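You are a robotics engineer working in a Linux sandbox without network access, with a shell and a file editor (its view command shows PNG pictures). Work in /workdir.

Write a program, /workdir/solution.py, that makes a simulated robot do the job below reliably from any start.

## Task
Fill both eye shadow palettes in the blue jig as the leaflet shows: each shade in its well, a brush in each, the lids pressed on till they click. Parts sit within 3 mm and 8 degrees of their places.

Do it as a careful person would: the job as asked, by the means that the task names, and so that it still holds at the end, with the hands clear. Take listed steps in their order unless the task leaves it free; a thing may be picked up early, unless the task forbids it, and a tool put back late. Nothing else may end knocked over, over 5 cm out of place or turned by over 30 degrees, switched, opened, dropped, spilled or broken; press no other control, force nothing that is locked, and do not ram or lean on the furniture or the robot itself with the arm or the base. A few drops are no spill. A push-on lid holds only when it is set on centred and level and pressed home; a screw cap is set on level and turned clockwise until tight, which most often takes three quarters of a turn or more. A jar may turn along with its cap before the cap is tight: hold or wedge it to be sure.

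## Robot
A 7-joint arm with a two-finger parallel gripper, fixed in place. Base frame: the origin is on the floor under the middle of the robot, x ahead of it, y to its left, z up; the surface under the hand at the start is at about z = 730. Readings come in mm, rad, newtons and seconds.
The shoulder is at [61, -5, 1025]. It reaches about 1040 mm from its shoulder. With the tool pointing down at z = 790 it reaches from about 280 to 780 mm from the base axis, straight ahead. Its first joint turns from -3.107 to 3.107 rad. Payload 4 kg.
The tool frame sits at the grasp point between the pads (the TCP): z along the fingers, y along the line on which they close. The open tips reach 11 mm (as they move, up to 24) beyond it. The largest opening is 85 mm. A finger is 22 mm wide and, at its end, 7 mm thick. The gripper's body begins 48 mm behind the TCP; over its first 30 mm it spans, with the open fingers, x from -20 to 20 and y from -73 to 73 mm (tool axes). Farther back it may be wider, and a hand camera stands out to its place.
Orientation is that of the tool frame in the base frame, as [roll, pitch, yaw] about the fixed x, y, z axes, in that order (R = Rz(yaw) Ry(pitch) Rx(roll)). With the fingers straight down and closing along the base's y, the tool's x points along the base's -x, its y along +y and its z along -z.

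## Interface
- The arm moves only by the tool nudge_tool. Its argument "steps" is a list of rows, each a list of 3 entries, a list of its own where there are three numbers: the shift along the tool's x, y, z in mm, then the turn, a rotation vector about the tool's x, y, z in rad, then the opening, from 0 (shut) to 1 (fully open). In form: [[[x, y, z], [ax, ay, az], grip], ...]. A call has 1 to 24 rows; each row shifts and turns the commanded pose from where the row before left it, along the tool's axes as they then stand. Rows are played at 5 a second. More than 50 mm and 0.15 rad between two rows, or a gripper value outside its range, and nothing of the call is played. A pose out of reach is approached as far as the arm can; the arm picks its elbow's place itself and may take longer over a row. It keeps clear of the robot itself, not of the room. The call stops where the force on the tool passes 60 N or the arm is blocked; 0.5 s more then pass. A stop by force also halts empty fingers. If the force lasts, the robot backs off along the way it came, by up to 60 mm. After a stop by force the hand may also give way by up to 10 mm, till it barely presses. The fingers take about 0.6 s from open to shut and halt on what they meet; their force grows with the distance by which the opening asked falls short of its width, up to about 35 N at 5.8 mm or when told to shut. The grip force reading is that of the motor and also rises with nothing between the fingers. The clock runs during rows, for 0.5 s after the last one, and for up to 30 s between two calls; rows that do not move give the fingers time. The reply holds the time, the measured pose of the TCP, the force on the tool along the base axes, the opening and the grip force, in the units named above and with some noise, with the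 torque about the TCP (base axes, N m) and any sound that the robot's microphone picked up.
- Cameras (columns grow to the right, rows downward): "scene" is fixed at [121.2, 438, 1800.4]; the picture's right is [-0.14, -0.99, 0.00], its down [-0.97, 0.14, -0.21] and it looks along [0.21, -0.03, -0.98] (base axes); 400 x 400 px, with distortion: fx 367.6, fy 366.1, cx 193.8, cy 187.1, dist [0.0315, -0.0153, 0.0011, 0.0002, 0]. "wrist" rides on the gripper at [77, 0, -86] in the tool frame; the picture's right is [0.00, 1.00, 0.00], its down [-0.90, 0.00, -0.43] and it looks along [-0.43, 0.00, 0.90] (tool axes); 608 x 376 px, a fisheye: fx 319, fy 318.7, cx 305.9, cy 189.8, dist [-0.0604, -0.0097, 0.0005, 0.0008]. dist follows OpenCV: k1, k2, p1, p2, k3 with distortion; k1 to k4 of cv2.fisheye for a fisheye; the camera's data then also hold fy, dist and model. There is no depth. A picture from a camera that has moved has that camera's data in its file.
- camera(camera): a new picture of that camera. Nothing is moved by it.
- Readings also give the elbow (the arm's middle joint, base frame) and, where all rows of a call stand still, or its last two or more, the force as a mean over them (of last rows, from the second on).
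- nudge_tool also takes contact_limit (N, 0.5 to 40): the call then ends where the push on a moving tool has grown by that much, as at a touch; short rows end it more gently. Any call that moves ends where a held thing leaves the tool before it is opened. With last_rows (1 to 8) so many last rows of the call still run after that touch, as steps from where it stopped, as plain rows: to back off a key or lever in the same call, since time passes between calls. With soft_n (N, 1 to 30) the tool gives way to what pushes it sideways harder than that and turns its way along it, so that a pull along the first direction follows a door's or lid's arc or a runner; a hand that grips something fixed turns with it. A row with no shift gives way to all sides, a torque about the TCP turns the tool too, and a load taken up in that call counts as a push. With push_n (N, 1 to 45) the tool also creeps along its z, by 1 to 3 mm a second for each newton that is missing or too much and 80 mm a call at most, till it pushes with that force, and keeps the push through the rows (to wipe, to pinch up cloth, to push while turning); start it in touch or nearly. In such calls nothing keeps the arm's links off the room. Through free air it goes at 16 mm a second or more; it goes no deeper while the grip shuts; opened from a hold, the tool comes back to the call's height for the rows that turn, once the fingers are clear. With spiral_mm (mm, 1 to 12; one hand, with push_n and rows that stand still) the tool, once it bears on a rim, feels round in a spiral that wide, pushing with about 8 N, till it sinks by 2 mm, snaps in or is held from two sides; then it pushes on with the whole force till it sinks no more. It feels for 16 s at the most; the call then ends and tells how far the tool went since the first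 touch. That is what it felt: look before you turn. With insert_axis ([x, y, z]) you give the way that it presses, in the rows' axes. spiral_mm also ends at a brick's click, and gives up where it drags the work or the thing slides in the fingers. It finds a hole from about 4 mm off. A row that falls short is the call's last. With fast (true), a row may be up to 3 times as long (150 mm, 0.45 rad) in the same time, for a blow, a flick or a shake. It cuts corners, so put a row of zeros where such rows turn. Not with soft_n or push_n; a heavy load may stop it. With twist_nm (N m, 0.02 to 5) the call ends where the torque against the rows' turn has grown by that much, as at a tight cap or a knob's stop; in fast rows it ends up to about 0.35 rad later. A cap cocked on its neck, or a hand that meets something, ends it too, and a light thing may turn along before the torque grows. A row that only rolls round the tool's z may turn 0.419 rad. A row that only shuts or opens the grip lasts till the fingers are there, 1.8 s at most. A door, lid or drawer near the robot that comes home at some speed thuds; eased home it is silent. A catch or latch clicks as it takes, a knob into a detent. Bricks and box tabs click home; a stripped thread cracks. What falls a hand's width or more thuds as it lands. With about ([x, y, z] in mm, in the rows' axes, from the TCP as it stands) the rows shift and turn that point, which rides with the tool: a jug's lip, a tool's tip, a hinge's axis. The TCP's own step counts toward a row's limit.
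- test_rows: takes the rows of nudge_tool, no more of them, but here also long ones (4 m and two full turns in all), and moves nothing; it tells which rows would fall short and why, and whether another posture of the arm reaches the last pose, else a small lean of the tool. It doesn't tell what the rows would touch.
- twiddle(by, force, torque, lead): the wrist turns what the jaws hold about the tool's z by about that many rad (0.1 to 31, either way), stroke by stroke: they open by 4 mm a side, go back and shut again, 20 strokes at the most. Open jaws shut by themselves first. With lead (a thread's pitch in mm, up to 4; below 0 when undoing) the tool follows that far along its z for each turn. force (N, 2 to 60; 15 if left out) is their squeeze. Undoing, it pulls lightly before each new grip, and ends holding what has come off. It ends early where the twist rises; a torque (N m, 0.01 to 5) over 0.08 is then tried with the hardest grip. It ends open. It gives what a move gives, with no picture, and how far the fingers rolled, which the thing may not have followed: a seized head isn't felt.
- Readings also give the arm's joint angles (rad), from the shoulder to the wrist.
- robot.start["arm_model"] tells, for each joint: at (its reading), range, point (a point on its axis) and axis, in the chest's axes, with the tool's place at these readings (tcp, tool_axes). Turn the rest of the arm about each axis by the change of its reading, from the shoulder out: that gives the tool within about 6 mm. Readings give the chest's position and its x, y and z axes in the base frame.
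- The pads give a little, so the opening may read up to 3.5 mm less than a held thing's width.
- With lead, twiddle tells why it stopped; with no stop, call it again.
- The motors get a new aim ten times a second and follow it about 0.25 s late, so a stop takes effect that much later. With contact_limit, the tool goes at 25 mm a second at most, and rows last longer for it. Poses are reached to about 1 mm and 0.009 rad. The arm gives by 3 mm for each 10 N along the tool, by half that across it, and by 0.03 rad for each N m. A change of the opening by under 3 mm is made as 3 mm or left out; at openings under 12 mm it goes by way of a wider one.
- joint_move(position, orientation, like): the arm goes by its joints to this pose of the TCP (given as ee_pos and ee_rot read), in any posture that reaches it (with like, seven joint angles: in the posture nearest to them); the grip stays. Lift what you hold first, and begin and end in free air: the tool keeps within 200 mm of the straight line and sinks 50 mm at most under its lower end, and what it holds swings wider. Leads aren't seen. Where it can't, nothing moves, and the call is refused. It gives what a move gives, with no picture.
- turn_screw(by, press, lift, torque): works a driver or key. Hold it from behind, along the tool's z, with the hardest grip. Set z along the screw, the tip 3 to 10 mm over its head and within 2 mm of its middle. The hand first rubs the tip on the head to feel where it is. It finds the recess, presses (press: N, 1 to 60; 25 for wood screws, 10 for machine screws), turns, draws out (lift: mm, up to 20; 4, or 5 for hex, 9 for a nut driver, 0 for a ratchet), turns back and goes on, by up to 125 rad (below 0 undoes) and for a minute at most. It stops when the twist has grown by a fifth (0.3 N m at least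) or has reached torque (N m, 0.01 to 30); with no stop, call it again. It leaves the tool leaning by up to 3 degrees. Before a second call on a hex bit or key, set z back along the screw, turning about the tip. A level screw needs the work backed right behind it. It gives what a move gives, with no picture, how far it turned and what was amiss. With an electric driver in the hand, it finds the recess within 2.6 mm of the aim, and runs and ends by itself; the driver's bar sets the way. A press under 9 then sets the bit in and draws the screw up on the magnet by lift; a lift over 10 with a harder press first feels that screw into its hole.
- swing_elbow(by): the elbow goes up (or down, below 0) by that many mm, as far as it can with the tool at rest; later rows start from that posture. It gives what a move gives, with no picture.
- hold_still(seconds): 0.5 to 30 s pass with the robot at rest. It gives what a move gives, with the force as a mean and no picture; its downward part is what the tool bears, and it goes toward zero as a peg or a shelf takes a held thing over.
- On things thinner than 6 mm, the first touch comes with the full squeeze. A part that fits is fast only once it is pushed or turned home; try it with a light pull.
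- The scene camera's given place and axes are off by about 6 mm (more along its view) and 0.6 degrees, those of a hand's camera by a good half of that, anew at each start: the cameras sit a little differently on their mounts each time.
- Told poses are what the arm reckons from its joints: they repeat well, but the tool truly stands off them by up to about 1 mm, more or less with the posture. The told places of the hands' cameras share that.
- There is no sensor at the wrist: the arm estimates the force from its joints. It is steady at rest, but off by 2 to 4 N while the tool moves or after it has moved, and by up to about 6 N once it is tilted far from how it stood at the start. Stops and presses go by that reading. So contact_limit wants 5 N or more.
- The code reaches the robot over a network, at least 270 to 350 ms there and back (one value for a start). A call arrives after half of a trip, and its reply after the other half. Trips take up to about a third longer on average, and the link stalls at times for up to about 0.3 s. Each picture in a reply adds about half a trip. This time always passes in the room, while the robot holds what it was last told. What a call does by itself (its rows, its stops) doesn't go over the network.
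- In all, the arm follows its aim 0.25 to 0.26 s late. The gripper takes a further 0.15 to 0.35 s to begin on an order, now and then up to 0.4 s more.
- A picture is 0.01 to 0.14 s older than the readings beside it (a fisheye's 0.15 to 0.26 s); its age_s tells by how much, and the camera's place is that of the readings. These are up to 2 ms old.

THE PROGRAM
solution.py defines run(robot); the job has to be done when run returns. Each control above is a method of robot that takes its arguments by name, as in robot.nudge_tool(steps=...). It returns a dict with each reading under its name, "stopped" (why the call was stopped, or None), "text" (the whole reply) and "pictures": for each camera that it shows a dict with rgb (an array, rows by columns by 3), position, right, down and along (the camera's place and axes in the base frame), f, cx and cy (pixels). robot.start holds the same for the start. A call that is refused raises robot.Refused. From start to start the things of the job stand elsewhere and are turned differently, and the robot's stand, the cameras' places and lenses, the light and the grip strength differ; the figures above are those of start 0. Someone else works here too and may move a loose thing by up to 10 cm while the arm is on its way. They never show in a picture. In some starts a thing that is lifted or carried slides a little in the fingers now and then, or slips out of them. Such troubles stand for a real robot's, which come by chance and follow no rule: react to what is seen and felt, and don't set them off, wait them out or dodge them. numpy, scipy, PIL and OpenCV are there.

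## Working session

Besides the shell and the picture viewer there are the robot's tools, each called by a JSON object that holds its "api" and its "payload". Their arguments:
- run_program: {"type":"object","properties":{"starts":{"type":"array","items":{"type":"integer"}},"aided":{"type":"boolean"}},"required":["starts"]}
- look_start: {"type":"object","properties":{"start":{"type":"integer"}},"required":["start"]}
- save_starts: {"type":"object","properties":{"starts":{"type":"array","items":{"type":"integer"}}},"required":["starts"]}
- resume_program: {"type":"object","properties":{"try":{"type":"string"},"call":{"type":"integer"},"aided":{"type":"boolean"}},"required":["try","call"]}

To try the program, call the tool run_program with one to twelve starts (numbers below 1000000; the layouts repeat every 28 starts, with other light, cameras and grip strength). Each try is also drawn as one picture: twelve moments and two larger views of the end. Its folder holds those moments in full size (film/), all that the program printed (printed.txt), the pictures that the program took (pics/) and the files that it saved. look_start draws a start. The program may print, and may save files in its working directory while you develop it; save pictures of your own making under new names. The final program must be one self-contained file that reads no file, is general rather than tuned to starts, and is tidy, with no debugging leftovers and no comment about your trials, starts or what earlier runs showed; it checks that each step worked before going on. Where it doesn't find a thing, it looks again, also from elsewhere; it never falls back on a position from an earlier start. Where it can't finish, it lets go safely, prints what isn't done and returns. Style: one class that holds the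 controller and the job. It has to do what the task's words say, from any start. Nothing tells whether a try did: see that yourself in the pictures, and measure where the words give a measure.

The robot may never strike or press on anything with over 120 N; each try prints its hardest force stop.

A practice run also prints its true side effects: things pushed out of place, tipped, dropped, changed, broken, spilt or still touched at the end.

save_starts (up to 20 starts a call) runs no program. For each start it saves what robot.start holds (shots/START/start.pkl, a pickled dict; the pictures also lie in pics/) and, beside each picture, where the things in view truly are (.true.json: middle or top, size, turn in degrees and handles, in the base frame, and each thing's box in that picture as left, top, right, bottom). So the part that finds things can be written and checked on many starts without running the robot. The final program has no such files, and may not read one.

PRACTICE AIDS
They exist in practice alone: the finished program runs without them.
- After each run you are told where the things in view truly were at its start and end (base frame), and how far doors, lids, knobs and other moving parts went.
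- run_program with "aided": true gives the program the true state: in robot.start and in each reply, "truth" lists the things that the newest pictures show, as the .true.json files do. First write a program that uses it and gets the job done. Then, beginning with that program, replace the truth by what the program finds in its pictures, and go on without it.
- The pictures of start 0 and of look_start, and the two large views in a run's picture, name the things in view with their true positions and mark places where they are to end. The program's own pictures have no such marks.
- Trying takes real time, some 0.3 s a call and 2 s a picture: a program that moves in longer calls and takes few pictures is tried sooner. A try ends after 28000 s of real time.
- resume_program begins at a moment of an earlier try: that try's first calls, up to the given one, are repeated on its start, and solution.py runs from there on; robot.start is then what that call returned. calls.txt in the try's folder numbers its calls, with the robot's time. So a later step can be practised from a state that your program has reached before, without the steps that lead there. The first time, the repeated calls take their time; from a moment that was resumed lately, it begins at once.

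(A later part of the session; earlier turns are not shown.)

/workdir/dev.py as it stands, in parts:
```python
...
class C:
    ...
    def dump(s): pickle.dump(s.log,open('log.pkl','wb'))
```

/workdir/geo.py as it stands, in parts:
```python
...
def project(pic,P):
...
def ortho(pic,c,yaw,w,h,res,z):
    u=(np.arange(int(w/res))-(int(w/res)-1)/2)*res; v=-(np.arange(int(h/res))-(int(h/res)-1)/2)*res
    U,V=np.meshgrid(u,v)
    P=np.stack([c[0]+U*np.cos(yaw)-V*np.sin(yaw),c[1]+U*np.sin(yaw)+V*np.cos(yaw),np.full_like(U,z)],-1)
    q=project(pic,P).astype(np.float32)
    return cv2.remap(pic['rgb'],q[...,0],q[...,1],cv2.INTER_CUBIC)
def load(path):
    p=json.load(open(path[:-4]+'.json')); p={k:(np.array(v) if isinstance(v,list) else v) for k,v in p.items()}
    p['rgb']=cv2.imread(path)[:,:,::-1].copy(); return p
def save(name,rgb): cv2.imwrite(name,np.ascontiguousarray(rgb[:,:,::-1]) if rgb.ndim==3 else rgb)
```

```bash
cd /workdir; head -12 runs/004_start8/printed.txt | cut -c1-200; sed -n 13,200p runs/004_start8/printed.txt | grep -E "small|touch|held|grip m" | cut -c1-220; grep -n -A16 touch runs/004_start8/printed.txt | sed -n 1,18p | cut -c1-250
```

```text
 mv [429.9 432.5 900. ] err [ 0.59 -0.71 -0.1 ] [-0.0012  0.0017 -0.0035] 2.3 None [0.1, 0.3, -0.3] 85.0 0.1 
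 mv [431.5 451.5 930. ] err [-0.32 -0.18 -0.2 ] [ 0.001   0.0018 -0.0032] 5.7 None [0.1, -0.3, 1.1] 85.0 0.0 
 mv [437.9 445.1 840. ] err [-0.31 -0.59 -0.7 ] [ 0.0017  0.0025 -0.0022] 7.8 None [0.4, -1.1, 1.7] 85.0 0.0 
 mv [445.  454.1 900. ] err [-0.4  -0.25 -0.4 ] [ 0.002   0.0016 -0.0018] 10.6 None [0.5, -0.1, 0.0] 85.0 0.1 
 mv [454.9 447.9 880. ] err [-0.23 -0.43 -0.2 ] [ 0.004   0.0011 -0.0034] 13.3 None [1.1, 0.1, 1.6] 85.0 0.0 
 mv [451.4 444.4 830. ] err [-0.49 -0.59 -0.4 ] [ 0.0025  0.0025 -0.0014] 15.3 None [0.9, -0.5, 0.8] 85.0 0.1 
 mv [461.1 438.  900. ] err [-0.05 -0.6  -0.3 ] [0.0006 0.005  0.002 ] 18.1 None [0.4, -0.8, 0.3] 85.0 0.2 
 mv [458.5 424.5 930. ] err [ 0.02 -0.82  0.2 ] [0.0032 0.001  0.0004] 20.9 None [1.5, 0.2, 1.3] 85.0 0.1 
 mv [452.1 430.9 840. ] err [ 0.11 -0.71 -0.3 ] [0.0025 0.0017 0.0014] 23.1 None [0.8, 0.1, 1.3] 85.0 0.1 
 mv [452.8 445.8 850. ] err [-0.  -0.7 -0.6] [-0.0003  0.0025 -0.0004] 27.0 None [0.1, 0.1, 1.7] 85.0 0.1 
 mv [418.8 411.8 860. ] err [-0.05 -0.85 -0.2 ] [-0.0018  0.001   0.0014] 29.3 None [0.6, -1.0, 0.1] 85.0 0.0 
 mv [468.2 461.2 800. ] err [-1.48 -1.78 -1.  ] [ 0.0026 -0.0031 -0.0032] 33.2 None [2.6, -0.1, 1.9] 85.0 0.0 
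small mv [445. 438. 800.] err [ 0.4 -0.7 -0.2] [-0.0003 -0.0025 -0.0032] 38.1 None [0.5, -1.1, 0.5] 85.0 0.0 
small mv [445.3 438.  800. ] err [ 0.1 -0.6 -0.1] [-0.0003 -0.0025 -0.0032] 39.1 None [0.5, -1.1, 0.5] 85.0 0.1 
small mv [445.6 438.  800. ] err [-0.2 -0.7 -0.1] [-0.0003 -0.0025 -0.0032] 40.2 None [0.5, -1.2, 0.4] 85.0 0.2 
small mv [445.9 438.  800. ] err [-0.5 -0.7 -0.1] [-0.0003 -0.0025 -0.0032] 41.2 None [0.5, -1.1, 0.4] 85.0 0.2 
small mv [445.6 438.  800. ] err [-0.2 -0.6 -0.1] [-0.0003 -0.0025 -0.0032] 42.3 None [0.5, -1.1, 0.4] 85.0 0.0 
small mv [445.3 438.  800. ] err [ 0.1 -0.7 -0.1] [-0.0003 -0.0025 -0.0032] 43.3 None [0.5, -1.1, 0.4] 85.0 0.1 
small mv [445. 438. 800.] err [ 0.4 -0.6 -0.1] [-0.0003 -0.0025 -0.0032] 44.4 None [0.5, -1.2, 0.4] 85.0 0.0 
small mv [445. 439. 800.] err [-0.5 -1.  -0.2] [-0.0003 -0.0025 -0.0032] 45.4 None [0.3, -0.7, 0.9] 85.0 0.1 
small mv [445. 438. 800.] err [ 0.5 -0.8 -0.1] [-0.0003 -0.0025 -0.0032] 46.5 None [0.6, -0.4, 0.0] 85.0 0.0 
small mv [445. 438. 799.] err [ 0.3 -0.8 -0.3] [-0.0003 -0.0025 -0.0032] 47.5 None [1.0, -1.0, 0.9] 85.0 0.0 
small mv [445. 438. 800.] err [ 0.2 -0.6 -0.2] [-0.0003 -0.0025 -0.0032] 48.5 None [0.8, -0.8, 0.0] 85.0 0.0 
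small mv [445. 438. 790.] err [ 0.  -0.3 -0.1] [-0.0003 -0.0025 -0.0032] 49.6 None [1.9, 0.1, 2.5] 85.0 0.0 
small mv [445. 438. 790.] err [-0.1 -0.3 -0.1] [-0.0003 -0.0025 -0.0032] 50.6 None [1.9, 0.2, 2.5] 85.0 0.0 
small mv [445. 438. 780.] err [ 0.3 -1.1 -1.3] [-0.0003 -0.0025 -0.0032] 51.7 None [0.7, -0.7, 2.0] 85.0 0.2 
small mv [445. 438. 790.] err [ 0.1 -0.8 -0.5] [ 0.0011 -0.004  -0.0032] 52.7 None [2.1, 1.2, -0.8] 85.0 0.1 
small mv [445. 438. 800.] err [-0.3 -0.6  0. ] [-0.0003 -0.0025 -0.0032] 53.8 None [-0.8, -0.5, 0.0] 85.0 0.0 
grip mv [400. 180. 760.] err [-0.2 -0.8 -0.3] [-0.0004  0.0032 -0.0022] 58.2 None [0.3, -0.3, 2.0] 85.0 0.1 
touch mv [400. 180. 736.] err [ 0.1 -0.1  4.4] [ 0.004  -0.0011 -0.0012] 64.6 stopped in row 20: the force on the tool changed by as much as was asked; the commanded pose now lies on the row's line, as far along as the t
   held [400.2, 179.8, 740.3] [0.3, 0.5, 3.6]
grip mv [400. 180. 760.] err [-0.2 -0.4 -1. ] [ 0.0011 -0.0011 -0.0022] 68.4 None [0.2, -1.7, 1.0] 70.6 0.0 
touch mv [400. 180. 736.] err [0.1 0.7 9.2] [ 0.0075 -0.0075 -0.0002] 73.5 stopped in row 13: the force on the tool changed by as much as was asked; the commanded pose now lies on the row's line, as far along as the tool
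   held [399.7, 179.8, 745.4] [0.1, 1.2, 4.5]
grip mv [400. 180. 760.] err [-0.4 -0.9 -1. ] [ 0.0025  0.0003 -0.0002] 77.1 None [0.4, 0.0, 0.6] 56.6 0.0 
touch mv [400. 180. 743.] err [-0.3 -0.5  6.3] [ 0.0025  0.0003 -0.0002] 82.7 stopped in row 16: the force on the tool changed by as much as was asked; the commanded pose now lies on the row's line, as far along as the t
   held [399.9, 179.5, 749.3] [1.2, -0.2, 2.3]
grip mv [400. 180. 760.] err [ 0.1 -0.9 -0.3] [ 0.0025  0.0003 -0.0002] 86.5 None [0.3, -2.0, 0.6] 40.6 0.0 
touch mv [400. 180. 743.] err [ 0.5 -0.2  9. ] [ 0.0025  0.0003 -0.0002] 91.1 stopped in row 11: the force on the tool changed by as much as was asked; the commanded pose now lies on the row's line, as far along as the t
   held [400.5, 179.8, 752.0] [1.8, 0.7, 3.1]
grip mv [400. 180. 760.] err [-0.7 -0.2 -0.3] [ 0.0025  0.0003 -0.0002] 95.1 None [1.0, 0.2, 0.7] 26.5 0.0 
touch mv [400. 180. 743.] err [-0.8 -0.1 10.7] [ 0.0004 -0.0004 -0.0002] 99.7 stopped in row 11: the force on the tool changed by as much as was asked; the commanded pose now lies on the row's line, as far along as the t
   held [399.2, 180.1, 753.7] [0.8, -0.8, 1.4]
grip mv [400. 180. 760.] err [ 0.2 -0.1 -0.3] [ 0.0025  0.0003 -0.0002] 103.3 None [-0.5, 0.4, -0.2] 14.4 0.0 
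touch mv [400. 180. 743.] err [ 0.4  0.  11.1] [ 0.0011 -0.0011 -0.0002] 107.3 stopped in row 8: the force on the tool changed by as much as was asked; the commanded pose now lies on the row's line, as far along as the t
   held [400.4, 180.1, 754.2] [0.0, 0.6, 1.8]
grip mv [400. 180. 760.] err [ 0.1 -0.5  0.4] [ 0.0025  0.0003 -0.0002] 111.2 None [1.5, 0.3, -0.6] 0.0 22.1 
touch mv [400. 180. 743.] err [-0.5 -0.5 10.5] [ 0.0025  0.0003 -0.0002] 115.3 stopped in row 9: the force on the tool changed by as much as was asked; the commanded pose now lies on the row's line, as far along as the t
   held [399.5, 179.5, 753.5] [1.1, -0.5, 1.0]
grip mv [400. 180. 800.] err [0.2 0.2 0. ] [ 0.0025  0.0003 -0.0002] 119.9 None [1.1, 0.1, -0.4] 85.0 0.0 
35:touch mv [400. 180. 736.] err [ 0.1 -0.1  4.4] [ 0.004  -0.0011 -0.0012] 64.6 stopped in row 20: the force on the tool changed by as much as was asked; the commanded pose now lies on the row's line, as far along as the tool got [0.5, 0.8, 2.1] 85.
36-t: 64.6
37-ee_pos: [400.1, 179.9, 740.4]
38-ee_rot: [3.138, -0.002, 2.355]
39-force: [0.5, 0.8, 2.1]
40-wrist_torque: [0.01, 0.11, 0.0]
41-opening: 85.0
42-gripper_force: 0.3
43-joint angles: [0.86, 0.763, 0.541, 2.091, -0.827, 0.508, 2.662]
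44-elbow: [255.9, 218.1, 1327.0]
45-joints allow a turn about the tool's z of: [6.109, -2.269]
46-chest position: [0.0, -0.0, 1025.0]
47-chest axes: [[1.0, 0.0, 0.0], [0.0, 1.0, 0.0], [0.0, 0.0, 1.0]]
48-stopped in row 20: the force on the tool changed by as much as was asked; the commanded pose now lies on the row's line, as far along as the tool got
49-   held [400.2, 179.8, 740.3] [0.3, 0.5, 3.6]
50- mv [400. 180. 760.] err [-0.8 -1.  -1.4] [ 0.0025 -0.0025 -0.0022] 67.0 None [0.4, -0.4, 1.7] 85.0 0.0 
51-grip mv [400. 180. 760.] err [-0.2 -0.4 -1. ] [ 0.0011 -0.0011 -0.0022] 68.4 None [0.2, -1.7, 1.0] 70.6 0.0 
--
```

```bash
cd /workdir; python3 -c "
from geo import *
L=pickle.load(open('runs/004_start8/log.pkl','rb'))
print([(i,l['tag']) for i,l in enumerate(L)])
ims=[cv2.rotate(l['pic']['rgb'],cv2.ROTATE_180) for l in L]
sel=[19,20,26,27,28,29,30,31,32,33,34,35,36,37,38]
ims=[ims[i] if i<len(ims) else ims[0]*0 for i in sel]
save('tmp/a.png',np.vstack([np.hstack(ims[i*3:i*3+3]) for i in range(5)]))
"
```

```text
[(0, 'jig'), (1, 'jig'), (2, 'jig'), (3, 'jig'), (4, 'jig'), (5, 'jig'), (6, 'jig'), (7, 'jig'), (8, 'jig'), (9, 'jig'), (10, 'jig'), (11, 'jig'), (12, 'fingers85'), (13, 'fingers70'), (14, 'fingers56'), (15, 'fingers40'), (16, 'fingers26'), (17, 'fingers14'), (18, 'fingers0'), (19, 'white'), (20, 'white'), (21, 'white'), (22, 'white'), (23, 'white'), (24, 'white'), (25, 'white'), (26, 'white'), (27, 'white side'), (28, 'white side'), (29, 'brush'), (30, 'brush'), (31, 'brush'), (32, 'brush'), (33, 'lid'), (34, 'lid'), (35, 'lid'), (36, 'lid'), (37, 'jig side')]
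```

View /workdir/tmp/a.png

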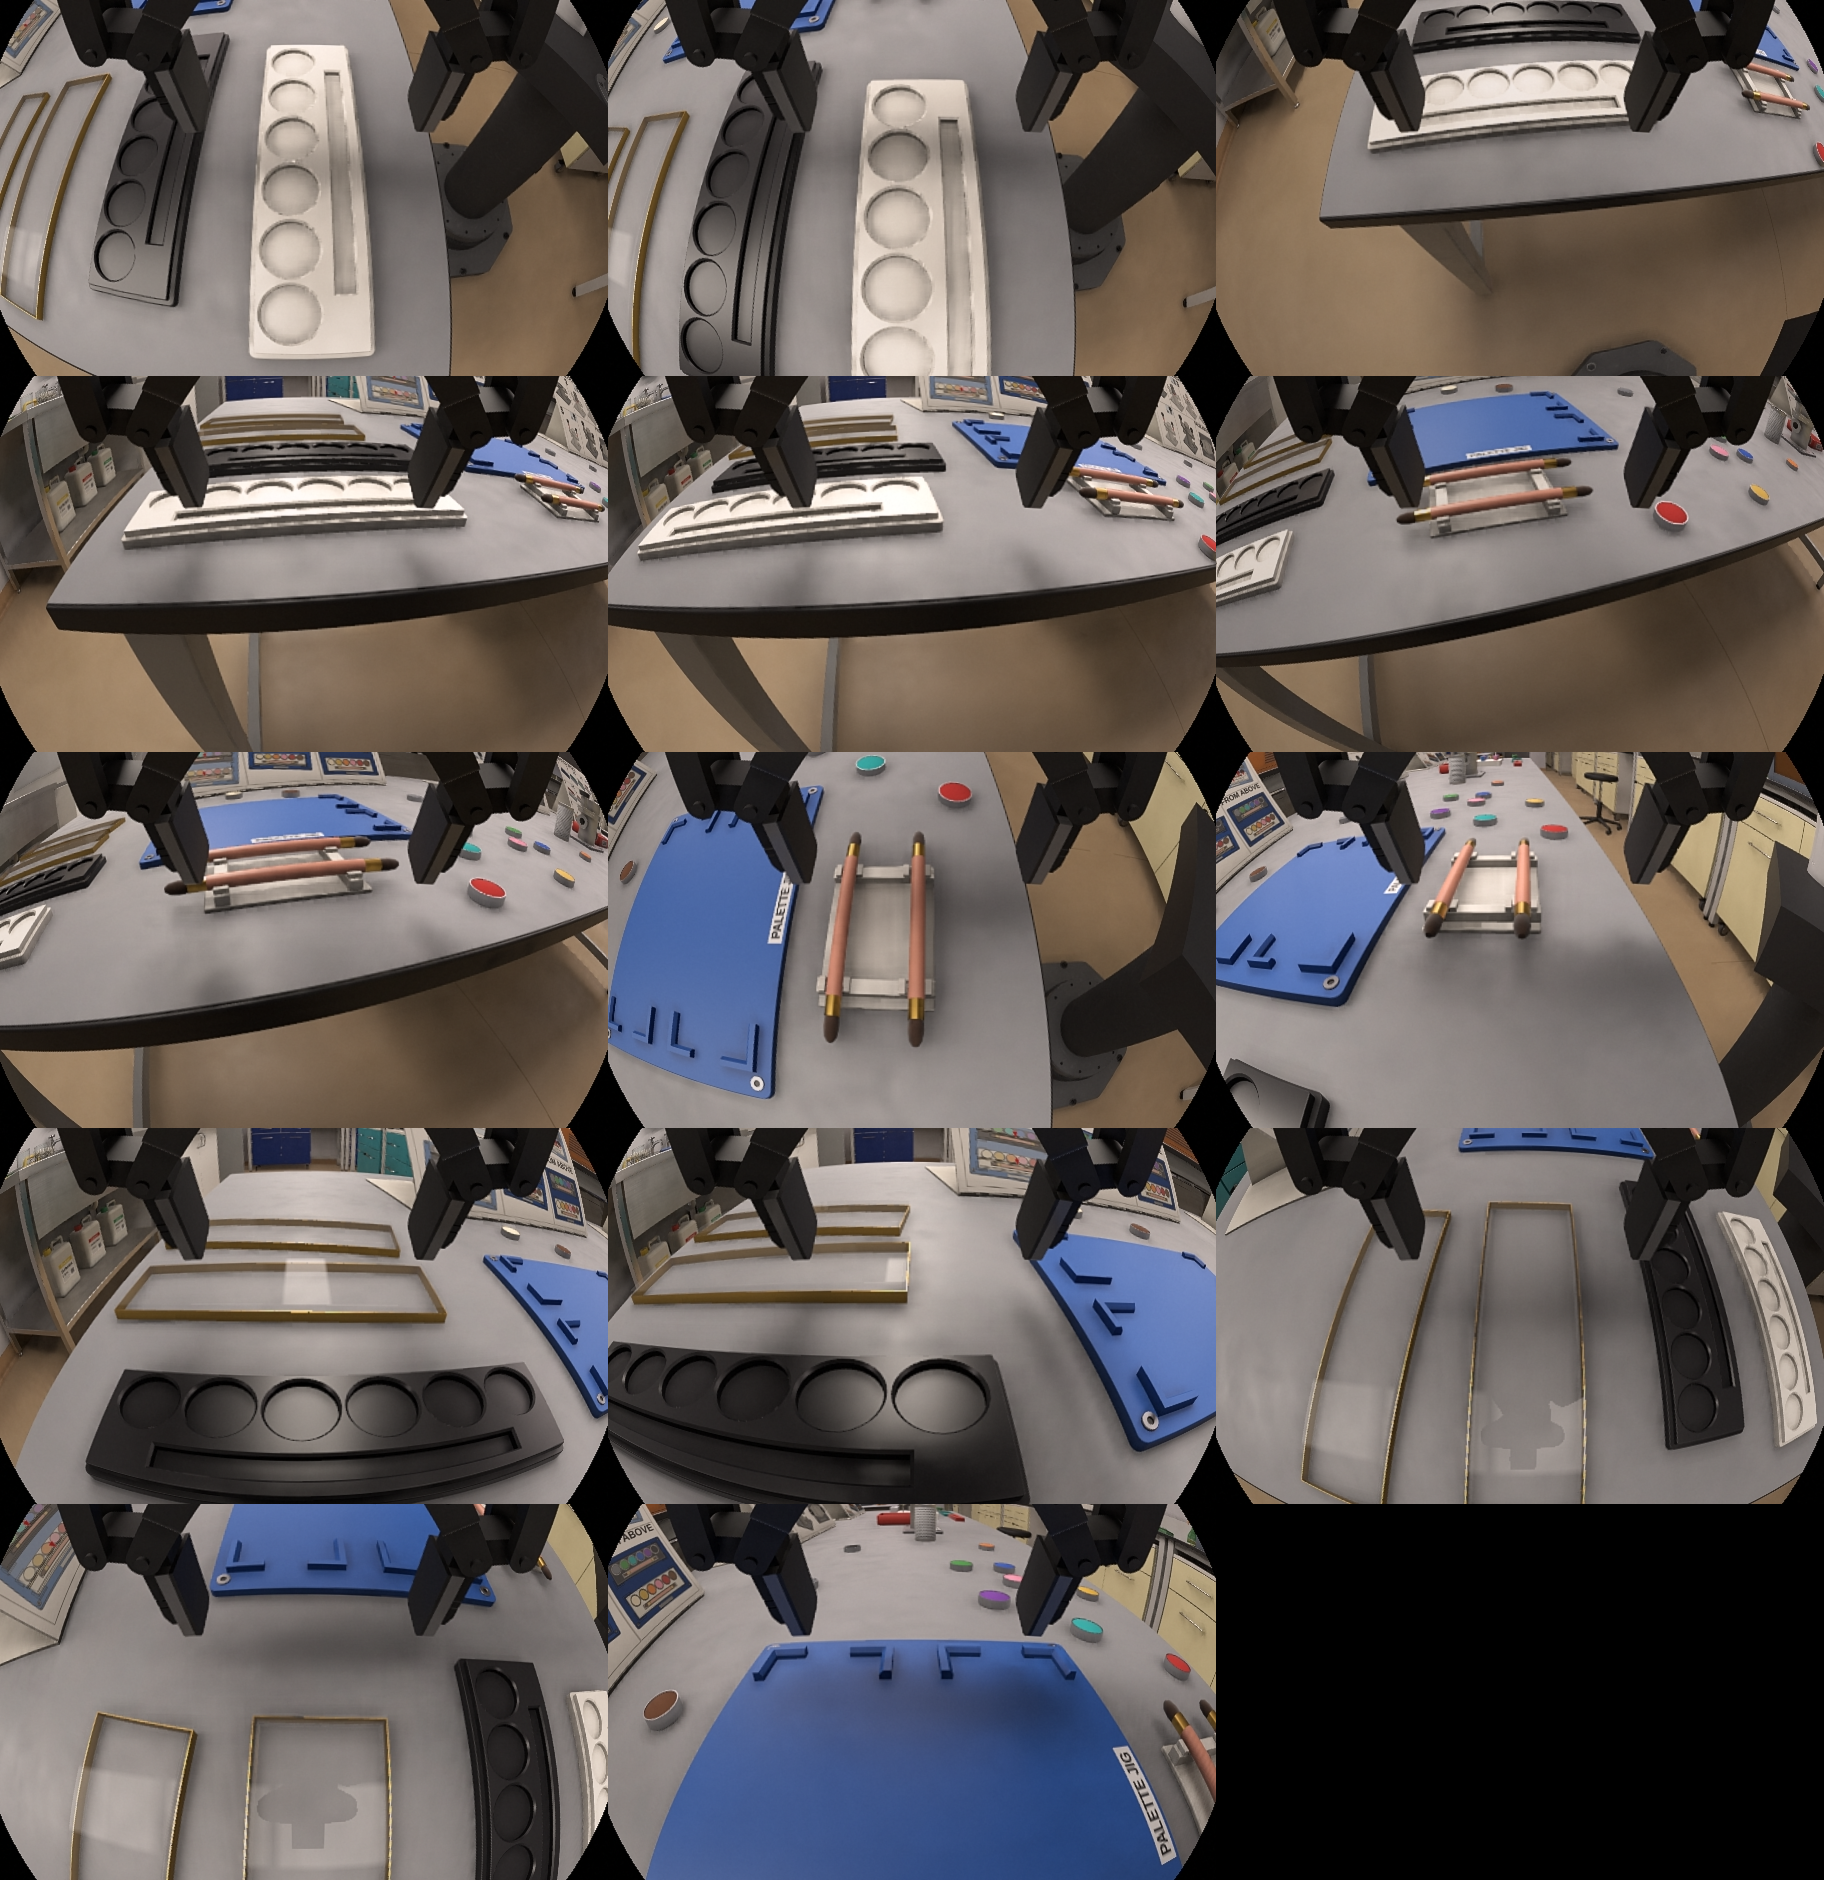

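```bash
cd /workdir; cat > tmp/cal1.py <<'EOF'
import sys; sys.path.insert(0,'/workdir')
from geo import *
L=pickle.load(open('runs/004_start8/log.pkl','rb'))
ims=[ortho(L[i]['pic'],(445,438),np.radians(-45),260,200,0.4,736) for i in [1,2,4,8]]
save('tmp/a.png',np.vstack([np.hstack(ims[:2]),np.hstack(ims[2:])]))
for l in L[:4]:
    p=l['pic']; print(l['R'].T@(p['position']-l['p']), np.round(np.array([p['right'],p['down'],p['along']])@l['R'],4).tolist(), p['age_s'])
print(L[0]['truth'][:2] if isinstance(L[0]['truth'],list) else L[0]['truth'])
EOF
python3 tmp/cal1.py
```

```text
[ 75.00626159   0.21534336 -85.85030198] [[0.0006, 1.0, -0.0013], [-0.9032, -0.0001, -0.4293], [-0.4293, 0.0015, 0.9031]] 0.175
[ 76.11884648   1.12084698 -85.64861302] [[0.0023, 1.0, -0.0001], [-0.9028, 0.0021, -0.4301], [-0.4301, 0.0011, 0.9027]] 0.178
[ 76.7011043    1.69037144 -86.17130174] [[0.0018, 1.0, -0.0002], [-0.9025, 0.0015, -0.4307], [-0.4308, 0.0009, 0.9024]] 0.178
[ 77.57437396   1.42455686 -85.64740009] [[0.0028, 1.0, 0.0001], [-0.9023, 0.0026, -0.4311], [-0.4311, 0.001, 0.9023]] 0.179
[{'name': 'white palette case', 'centre': [138.0, 519.0, 735.0], 'size': [192.0, 56.0, 10.0], 'yaw': -43.0, 'tilt': 0, 'foot_top_z': [730.0, 740.0]}, {'name': 'cream eye shadow', 'centre': [543.0, 573.0, 734.0], 'size': [26.0, 26.0, 8.0], 'yaw': -60.0, 'tilt': 0, 'foot_top_z': [730.0, 738.0]}]
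```

View /workdir/tmp/a.png

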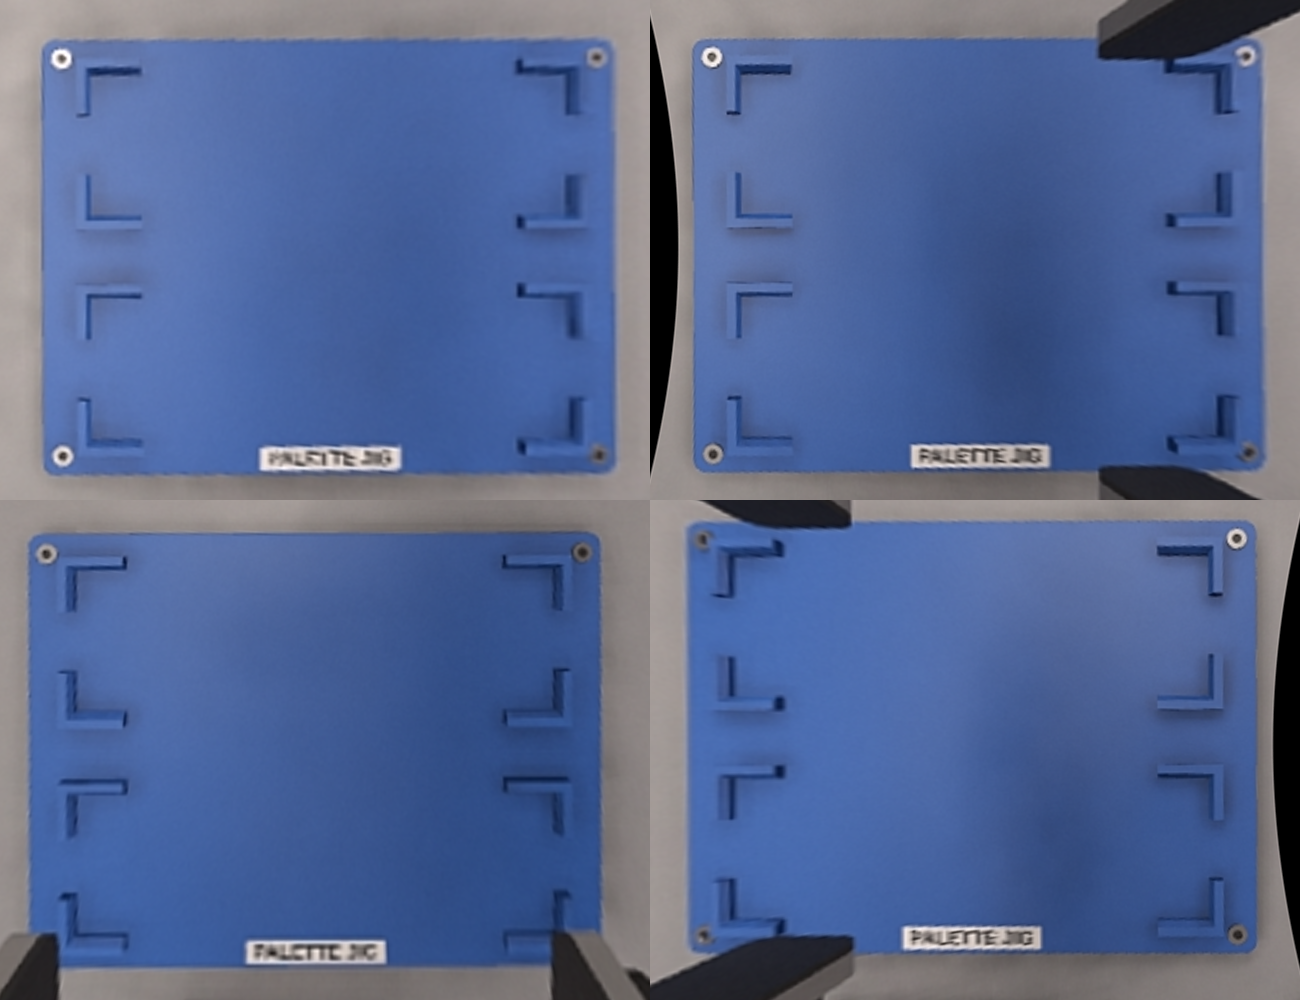

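```bash
cd /workdir; cat > tmp/cal1.py <<'EOF'
import sys; sys.path.insert(0,'/workdir')
from geo import *
np.set_printoptions(precision=2,suppress=True,linewidth=200)
L=pickle.load(open('runs/004_start8/log.pkl','rb'))
for l in L:
    p=l['pic']; t=l['R'].T@(p['position']-l['p']); print(l['tag'],l['p'],t, l['R']@(t-[77,0,-86]), np.array(l['last']['joint angles']))
for i in range(0,20,2):
    s=pickle.load(open(f'shots/{i}/start.pkl','rb')); p=s['pictures']['wrist']; R=Rot.from_euler('xyz',s['ee_rot']).as_matrix()
    print(i,R.T@(p['position']-s['ee_pos']),p['along']@R*100,p['f'],p['fy'],p['cx'],p['cy'],p['dist']*1000, np.array(s['arm_model']['point'][0]))
EOF
python3 tmp/cal1.py
```

```text
jig [430.5 431.8 899.9] [ 75.01   0.22 -85.85] [ 1.8   0.88 -0.15] [ 0.82  0.74 -0.07  1.25  0.05  1.16  2.59]
jig [431.2 451.3 929.8] [ 76.12   1.12 -85.65] [ 1.42  0.17 -0.35] [ 0.97  0.74  0.19  1.14 -0.14  1.27  1.57]
jig [437.6 444.5 839.3] [ 76.7    1.69 -86.17] [1.41 0.98 0.17] [ 0.96  0.84  0.19  1.27 -0.17  1.05  1.61]
jig [444.6 453.8 899.6] [ 77.57   1.42 -85.65] [ 1.43  0.57 -0.35] [ 1.06  0.81  0.4   1.15 -0.31  1.24  0.9 ]
jig [454.7 447.5 879.8] [ 78.17   0.2  -85.85] [ 0.97  0.68 -0.15] [ 1.1   0.85  0.55  1.17 -0.44  1.22  0.22]
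jig [450.9 443.8 829.6] [ 78.63   0.71 -85.5 ] [ 1.66  0.65 -0.5 ] [ 1.11  0.91  0.55  1.25 -0.48  1.11  0.26]
jig [461.  437.4 899.7] [ 78.17  -0.99 -85.69] [ 1.17  1.   -0.31] [ 1.17  0.87  0.76  1.15 -0.58  1.32 -0.46]
jig [458.5 423.7 930.2] [ 77.1   -1.94 -85.63] [ 1.45  1.3  -0.37] [ 1.24  0.87  0.95  1.17 -0.68  1.41 -1.16]
jig [452.2 430.2 839.7] [ 77.24  -1.5  -85.73] [ 1.23  0.89 -0.27] [ 1.25  0.96  0.87  1.29 -0.74  1.22 -1.12]
jig [452.8 445.1 849.4] [ 78.32   0.4  -85.56] [ 1.21  0.65 -0.45] [ 1.1   0.89  0.54  1.22 -0.45  1.16  0.23]
jig [418.7 410.9 859.8] [ 78.27   0.47 -84.9 ] [ 1.46  0.8  -0.52] [ 1.3   0.61  0.62  1.9  -0.83  0.44  0.67]
jig [466.7 459.4 799. ] [ 78.56   0.24 -86.71] [1.38 1.04 0.06] [ 0.85  1.46  0.92  0.04 -0.93  2.05 -0.04]
fingers85 [399.8 179.2 759.7] [ 76.76   1.66 -85.55] [ 1.35  1.   -0.45] [ 0.9   0.72  0.59  2.08 -0.76  0.56  2.61]
fingers70 [399.8 179.6 759. ] [ 76.37   1.52 -85.6 ] [ 1.52  0.63 -0.4 ] [ 0.89  0.72  0.58  2.09 -0.77  0.56  2.61]
fingers56 [399.6 179.1 759. ] [ 76.68   1.68 -85.64] [ 1.41  0.96 -0.35] [ 0.88  0.72  0.57  2.09 -0.76  0.55  2.6 ]
fingers40 [400.1 179.1 759.7] [ 76.54   1.54 -85.54] [ 1.41  0.76 -0.45] [ 0.88  0.72  0.56  2.09 -0.74  0.55  2.59]
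fingers26 [399.3 179.8 759.7] [ 76.61   1.61 -85.74] [ 1.41  0.86 -0.25] [ 0.87  0.71  0.56  2.09 -0.74  0.54  2.58]
fingers14 [400.2 179.9 759.7] [ 76.33   1.61 -85.35] [ 1.61  0.66 -0.65] [ 0.87  0.71  0.55  2.08 -0.73  0.54  2.58]
fingers0 [400.1 179.5 760.4] [ 76.47   1.46 -85.55] [ 1.41  0.66 -0.45] [ 0.87  0.71  0.55  2.08 -0.73  0.54  2.57]
white [138.1 519.  790.8] [ 76.12   1.45 -85.45] [ 1.64  0.44 -0.55] [ 1.81  0.87  0.67  1.57 -0.64  0.93  1.47]
white [174.7 485.  776.3] [ 76.71   1.46 -85.2 ] [ 1.21  0.86 -0.8 ] [ 1.72  0.85  0.64  1.68 -0.65  0.83  1.59]
white [101.5 553.1 775.7] [ 76.39   1.6  -85.75] [ 1.54  0.74 -0.25] [ 1.86  0.95  0.67  1.45 -0.66  0.97  1.37]
white [138.7 519.3 789.9] [ 77.98   0.18 -85.75] [ 0.8   0.59 -0.25] [ 1.9   0.94  0.87  1.58 -0.82  1.02  0.04]
white [110.7 490.2 770.4] [ 78.82   0.93 -85.67] [ 1.92  0.7  -0.33] [ 1.92  0.89  0.76  1.71 -0.78  0.87  0.01]
white [138.3 519.6 790.8] [ 77.24  -1.58 -85.6 ] [ 1.25  0.99 -0.4 ] [ 1.91  0.94  0.87  1.57 -0.81  1.02 -1.54]
white [203.4 457.7 770.6] [ 76.87  -1.41 -85.55] [ 0.86  1.12 -0.45] [ 1.77  0.9   0.83  1.76 -0.84  0.88 -1.3 ]
white [ 97.4 475.4 801. ] [ 75.17  -0.22 -85.85] [ 1.55  1.01 -0.15] [ 1.31  0.72 -0.27  1.72  0.27  0.73  2.12]
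white side [104.2 482.6 771.2] [ 75.63  -0.37 -84.93] [ 1.55  0.82 -0.29] [1.98 0.75 0.34 2.05 1.04 0.23 1.07]
white side [162.2 428.3 771. ] [ 75.78  -0.28 -84.79] [ 1.44  0.85 -0.49] [ 1.47  0.7  -0.17  2.24  1.81  0.5   0.5 ]
brush [274.4 293.2 801. ] [ 75.6    0.16 -85.35] [ 1.25  0.91 -0.2 ] [1.1  0.48 0.05 2.38 1.38 0.13 1.25]
brush [288.7 308.4 770.8] [ 75.78  -0.11 -84.82] [ 1.48  0.72 -0.45] [ 1.76  0.82  0.85  2.51  0.6  -0.49  1.84]
brush [317.4 336.5 800.8] [ 76.33   1.06 -85.74] [ 1.23  0.27 -0.25] [ 0.86  0.62 -0.08  1.92  0.08  0.61  1.37]
brush [274.7 378.6 780.5] [ 76.31   1.33 -85.46] [ 1.55  0.32 -0.15] [1.51 0.84 0.26 1.69 0.3  0.91 0.83]
lid [244.4 614.6 790.6] [ 75.2   -0.48 -85.42] [1.66 0.97 0.35] [1.45 0.84 0.07 1.61 0.72 0.37 1.87]
lid [308.8 564.7 771.5] [ 75.75   0.04 -84.71] [ 1.19  1.24 -0.53] [1.35 0.83 0.14 1.74 0.8  0.18 1.88]
lid [280.4 649.2 800.5] [ 76.57   1.68 -86.09] [1.49 0.88 0.09] [ 1.23  1.15 -0.05  0.71  0.04  1.28  1.1 ]
lid [358.1 571.3 771.2] [ 76.71   1.41 -85.49] [ 1.2   0.79 -0.51] [ 1.07  1.06 -0.04  1.01  0.03  1.07  1.25]
jig side [495.  387.7 775.1] [ 76.71   1.65 -86.22] [1.28 1.06 0.33] [1.11 1.01 0.26 1.28 0.33 0.98 1.2 ]
0 [ 76.6    1.06 -85.5 ] [-43.02   0.09  90.27] 319.0 318.7 305.9 189.8 [-60.4  -9.7   0.5   0.8] [  60.     0.  -128.4]
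2 [ 76.7    1.15 -85.5 ] [-43.08   0.02  90.25] 319.0 318.7 305.9 189.8 [-60.4  -9.7   0.5   0.8] [  60.     0.  -128.4]
4 [ 78.1    0.12 -85.5 ] [-43.22  -0.01  90.18] 319.0 318.7 305.9 189.8 [-60.4  -9.7   0.5   0.8] [  60.     0.  -128.4]
6 [ 75.86  -0.48 -86.17] [-42.9   -0.06  90.33] 319.0 318.7 305.9 189.8 [-60.4  -9.7   0.5   0.8] [  60.     0.  -128.4]
8 [ 75.33   0.77 -85.85] [-42.91  -0.01  90.33] 319.0 318.7 305.9 189.8 [-60.4  -9.7   0.5   0.8] [  60.     0.  -128.4]
10 [ 77.7   0.5 -85.8] [-42.94  -0.1   90.31] 319.0 318.7 305.9 189.8 [-60.4  -9.7   0.5   0.8] [  60.     0.  -128.4]
12 [ 77.8   0.7 -85.9] [-43.     0.08  90.29] 319.0 318.7 305.9 189.8 [-60.4  -9.7   0.5   0.8] [  60.     0.  -128.4]
14 [ 78.4  -0.9 -85.5] [-42.98   0.06  90.3 ] 319.0 318.7 305.9 189.8 [-60.4  -9.7   0.5   0.8] [  60.     0.  -128.4]
16 [ 77.73  -0.33 -85.76] [-42.98  -0.11  90.29] 319.0 318.7 305.9 189.8 [-60.4  -9.7   0.5   0.8] [  60.     0.  -128.4]
18 [ 77.93  -0.1  -85.96] [-42.91   0.04  90.33] 319.0 318.7 305.9 189.8 [-60.4  -9.7   0.5   0.8] [  60.     0.  -128.4]
```

```bash
cd /workdir; cat > tmp/cal2.py <<'EOF'
import sys; sys.path.insert(0,'/workdir')
from geo import *
from scipy.optimize import least_squares
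np.set_printoptions(precision=2,suppress=True,linewidth=200)
L=pickle.load(open('runs/004_start8/log.pkl','rb'))
yaw=np.radians(-45); ex=np.array([np.cos(yaw),np.sin(yaw),0]); ey=np.array([-ex[1],ex[0],0]); c=np.array([445,438,736.])
S=[c+ex*a*107+ey*b*79.5 for a in(-1,1) for b in (-1,1)]
obs=[]; tiles=[]
for i,l in enumerate(L[:12]+L[37:38]+L[36:37]+L[31:32]):
    row=[]
    for k,s in enumerate(S):
        im=ortho(l['pic'],s,yaw,30,30,0.25,736).astype(np.float32)
        f=1-np.clip((im[...,2]-im[...,0])/(im[...,2]+im[...,0]+10)/0.35,0,1)
        yy,xx=np.mgrid[-24:25,-24:25]*0.25; r=np.hypot(xx,yy)
        t=np.where(r<3.7,1.0,0).astype(np.float32)
        m=cv2.matchTemplate(f,t,cv2.TM_CCOEFF_NORMED); _,v,_,loc=cv2.minMaxLoc(m)
        x,y=loc
        if v>0.75 and 0<x<m.shape[1]-1 and 0<y<m.shape[0]-1:
            dx=0.5*(m[y,x-1]-m[y,x+1])/(m[y,x-1]-2*m[y,x]+m[y,x+1]); dy=0.5*(m[y-1,x]-m[y+1,x])/(m[y-1,x]-2*m[y,x]+m[y+1,x])
            P=s+ex*(x+dx+24-59.5)*0.25-ey*(y+dy+24-59.5)*0.25
            obs.append((l,k,project(l['pic'],P),i)); cv2.circle(im,(x+24,y+24),2,(255,0,0),-1)
        row.append(im)
    tiles.append(np.vstack(row))
save('tmp/a.png',np.hstack(tiles).astype(np.uint8))
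N=np.array([[0,1,0],[-0.9028,0,-0.43],[-0.43,0,0.9028]])
def fix(l,x,mode):
    p=dict(l['pic']); M=np.array([p['right'],p['down'],p['along']]); R=M.T@N
    base=p['position'] if mode==0 else l['p']+R@[77,0,-86]
    p['position']=base+R@x[:3]; M2=Rot.from_rotvec(x[3:6]/100).as_matrix()@M
    p['right'],p['down'],p['along']=M2; return p
for mode in (1,0):
    def res(x):
        return np.concatenate([project(fix(l,x,mode),np.r_[x[7+2*k:9+2*k],x[6]])-uv for l,k,uv,i in obs])
    x0=np.r_[np.zeros(6),736,np.array(S)[:,:2].ravel()]
    r=least_squares(res,x0,loss='soft_l1',f_scale=0.5); x=r.x
    print(mode,x,np.sqrt(np.mean(r.fun**2)))
    print('sd',np.sqrt(np.diag(np.linalg.inv(r.jac.T@r.jac)))*0.4)
    Q=x[7:].reshape(4,2); print(Q.mean(0),(Q-Q.mean(0))@np.array([ex,ey])[:,:2].T)
for (l,k,uv,i),e in zip(obs,r.fun.reshape(-1,2)): print((i,k),e,end=' ')
pickle.dump([fix(l,x,0) for l in L],open('tmp/cal8.pkl','wb'))
EOF
python3 tmp/cal2.py
```

```text
1 [  2.97   3.1   -1.37   0.26  -0.23  -0.48 735.93 312.02 458.1  425.1  570.84 464.37 305.46 577.41 418.32] 1.2203357520614215
sd [0.27 0.35 0.47 0.1  0.13 0.1  0.42 0.17 0.17 0.18 0.16 0.2  0.18 0.18 0.19]
[444.73 438.18] [[-107.93  -79.75]
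 [-107.68   79.93]
 [ 107.74  -79.96]
 [ 107.87   79.78]]
0 [  3.15   2.8   -1.39   0.17  -0.32  -0.37 735.39 313.16 458.77 426.28 571.85 465.93 306.12 579.06 419.3 ] 1.2154012838102453
sd [0.28 0.35 0.47 0.1  0.13 0.09 0.42 0.17 0.17 0.18 0.16 0.2  0.18 0.19 0.19]
[446.11 439.01] [[-107.98  -80.04]
 [-107.95   79.91]
 [ 107.98  -79.95]
 [ 107.95   80.07]]
(0, 0) [ 0.09 -0.02] (0, 1) [0.15 0.33] (0, 2) [-0.13  0.2 ] (0, 3) [0.27 0.55] (1, 0) [ 0.3  -0.26] (1, 1) [0.32 0.03] (1, 2) [0.15 0.  ] (1, 3) [0.29 0.  ] (2, 0) [-0.02 -0.08] (2, 1) [-0.29  0.2 ] (2, 2) [-0.12 -0.4 ] (2, 3) [-0.29 -0.35] (3, 0) [-0.2  -0.04] (3, 1) [-0.04 -0.48] (3, 2) [-0.5   0.04] (3, 3) [-0.23  0.13] (4, 1) [ 0.28 -0.18] (4, 3) [ 0.18 -0.05] (5, 1) [-0.12  0.27] (5, 3) [-0.27  0.15] (6, 0) [0.31 0.02] (6, 1) [-0.03  0.06] (6, 2) [-0.05 -0.06] (7, 0) [ 0.18 -0.02] (7, 1) [-10.74   1.38] (7, 2) [-0.   -0.12] (7, 3) [-0.13 -0.21] (8, 0) [ 0.11 -0.27] (8, 1) [0.27 0.09] (8, 2) [ 0.01 -0.13] (8, 3) [-0.2  -0.31] (9, 1) [-0.18 -0.15] (9, 3) [ 0.03 -0.08] (10, 1) [0.09 0.11] (10, 3) [0.36 0.21] (11, 1) [0.42 0.14] (11, 3) [-0.64 -0.1 ] (13, 0) [-0.02  0.11] (13, 1) [-0.11  0.06] (14, 0) [0.14 0.07] (14, 2) [ 0.07 -0.05] 
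```

View /workdir/tmp/a.png

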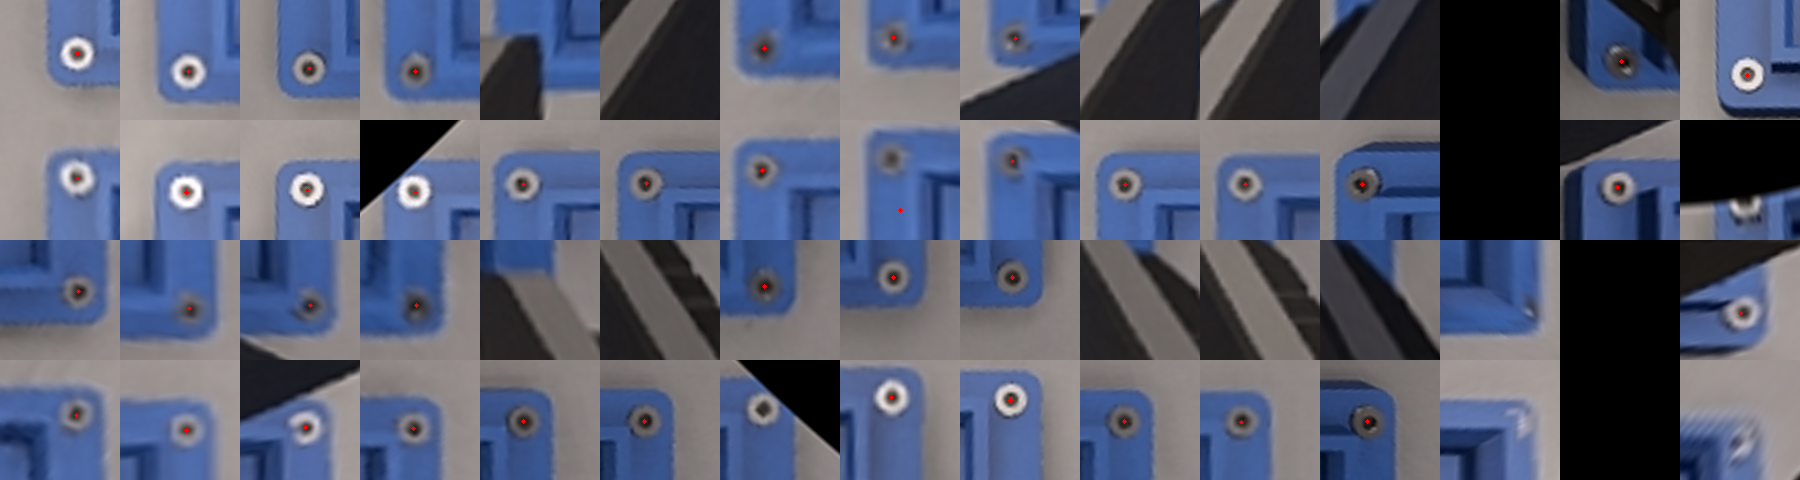

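```bash
cd /workdir; cat > tmp/m1.py <<'EOF'
import sys; sys.path.insert(0,'/workdir')
from geo import *
P=pickle.load(open('tmp/cal8.pkl','rb'))
def grid(im,res,step=10):
    im=im.copy(); h,w=im.shape[:2]
    for k in range(-20,21):
        x=int(round((w-1)/2+k*step/res)); y=int(round((h-1)/2+k*step/res))
        if 0<=x<w: im[:6,x]=(255,0,0); im[-6:,x]=(255,0,0)
        if 0<=y<h: im[y,:6]=(255,0,0); im[y,-6:]=(255,0,0)
    return im
c=(139.4,519.9)
ims=[grid(ortho(P[i],c,np.radians(-43),210,66,0.15,740),0.15) for i in (19,22)]
save('tmp/a.png',np.vstack(ims))
def crop(i,x0,y0,w,h,f): return cv2.resize(cv2.rotate(P[i]['rgb'],cv2.ROTATE_180)[y0:y0+h,x0:x0+w],None,fx=f,fy=f,interpolation=cv2.INTER_CUBIC)
save('tmp/b.png',np.vstack([np.hstack([crop(28,230,90,120,90,5),crop(34,200,100,120,90,5)]),np.hstack([crop(34,440,130,120,90,5),crop(32,200,120,120,90,5)])]))
EOF
python3 tmp/m1.py
```

```text
(no output)
```

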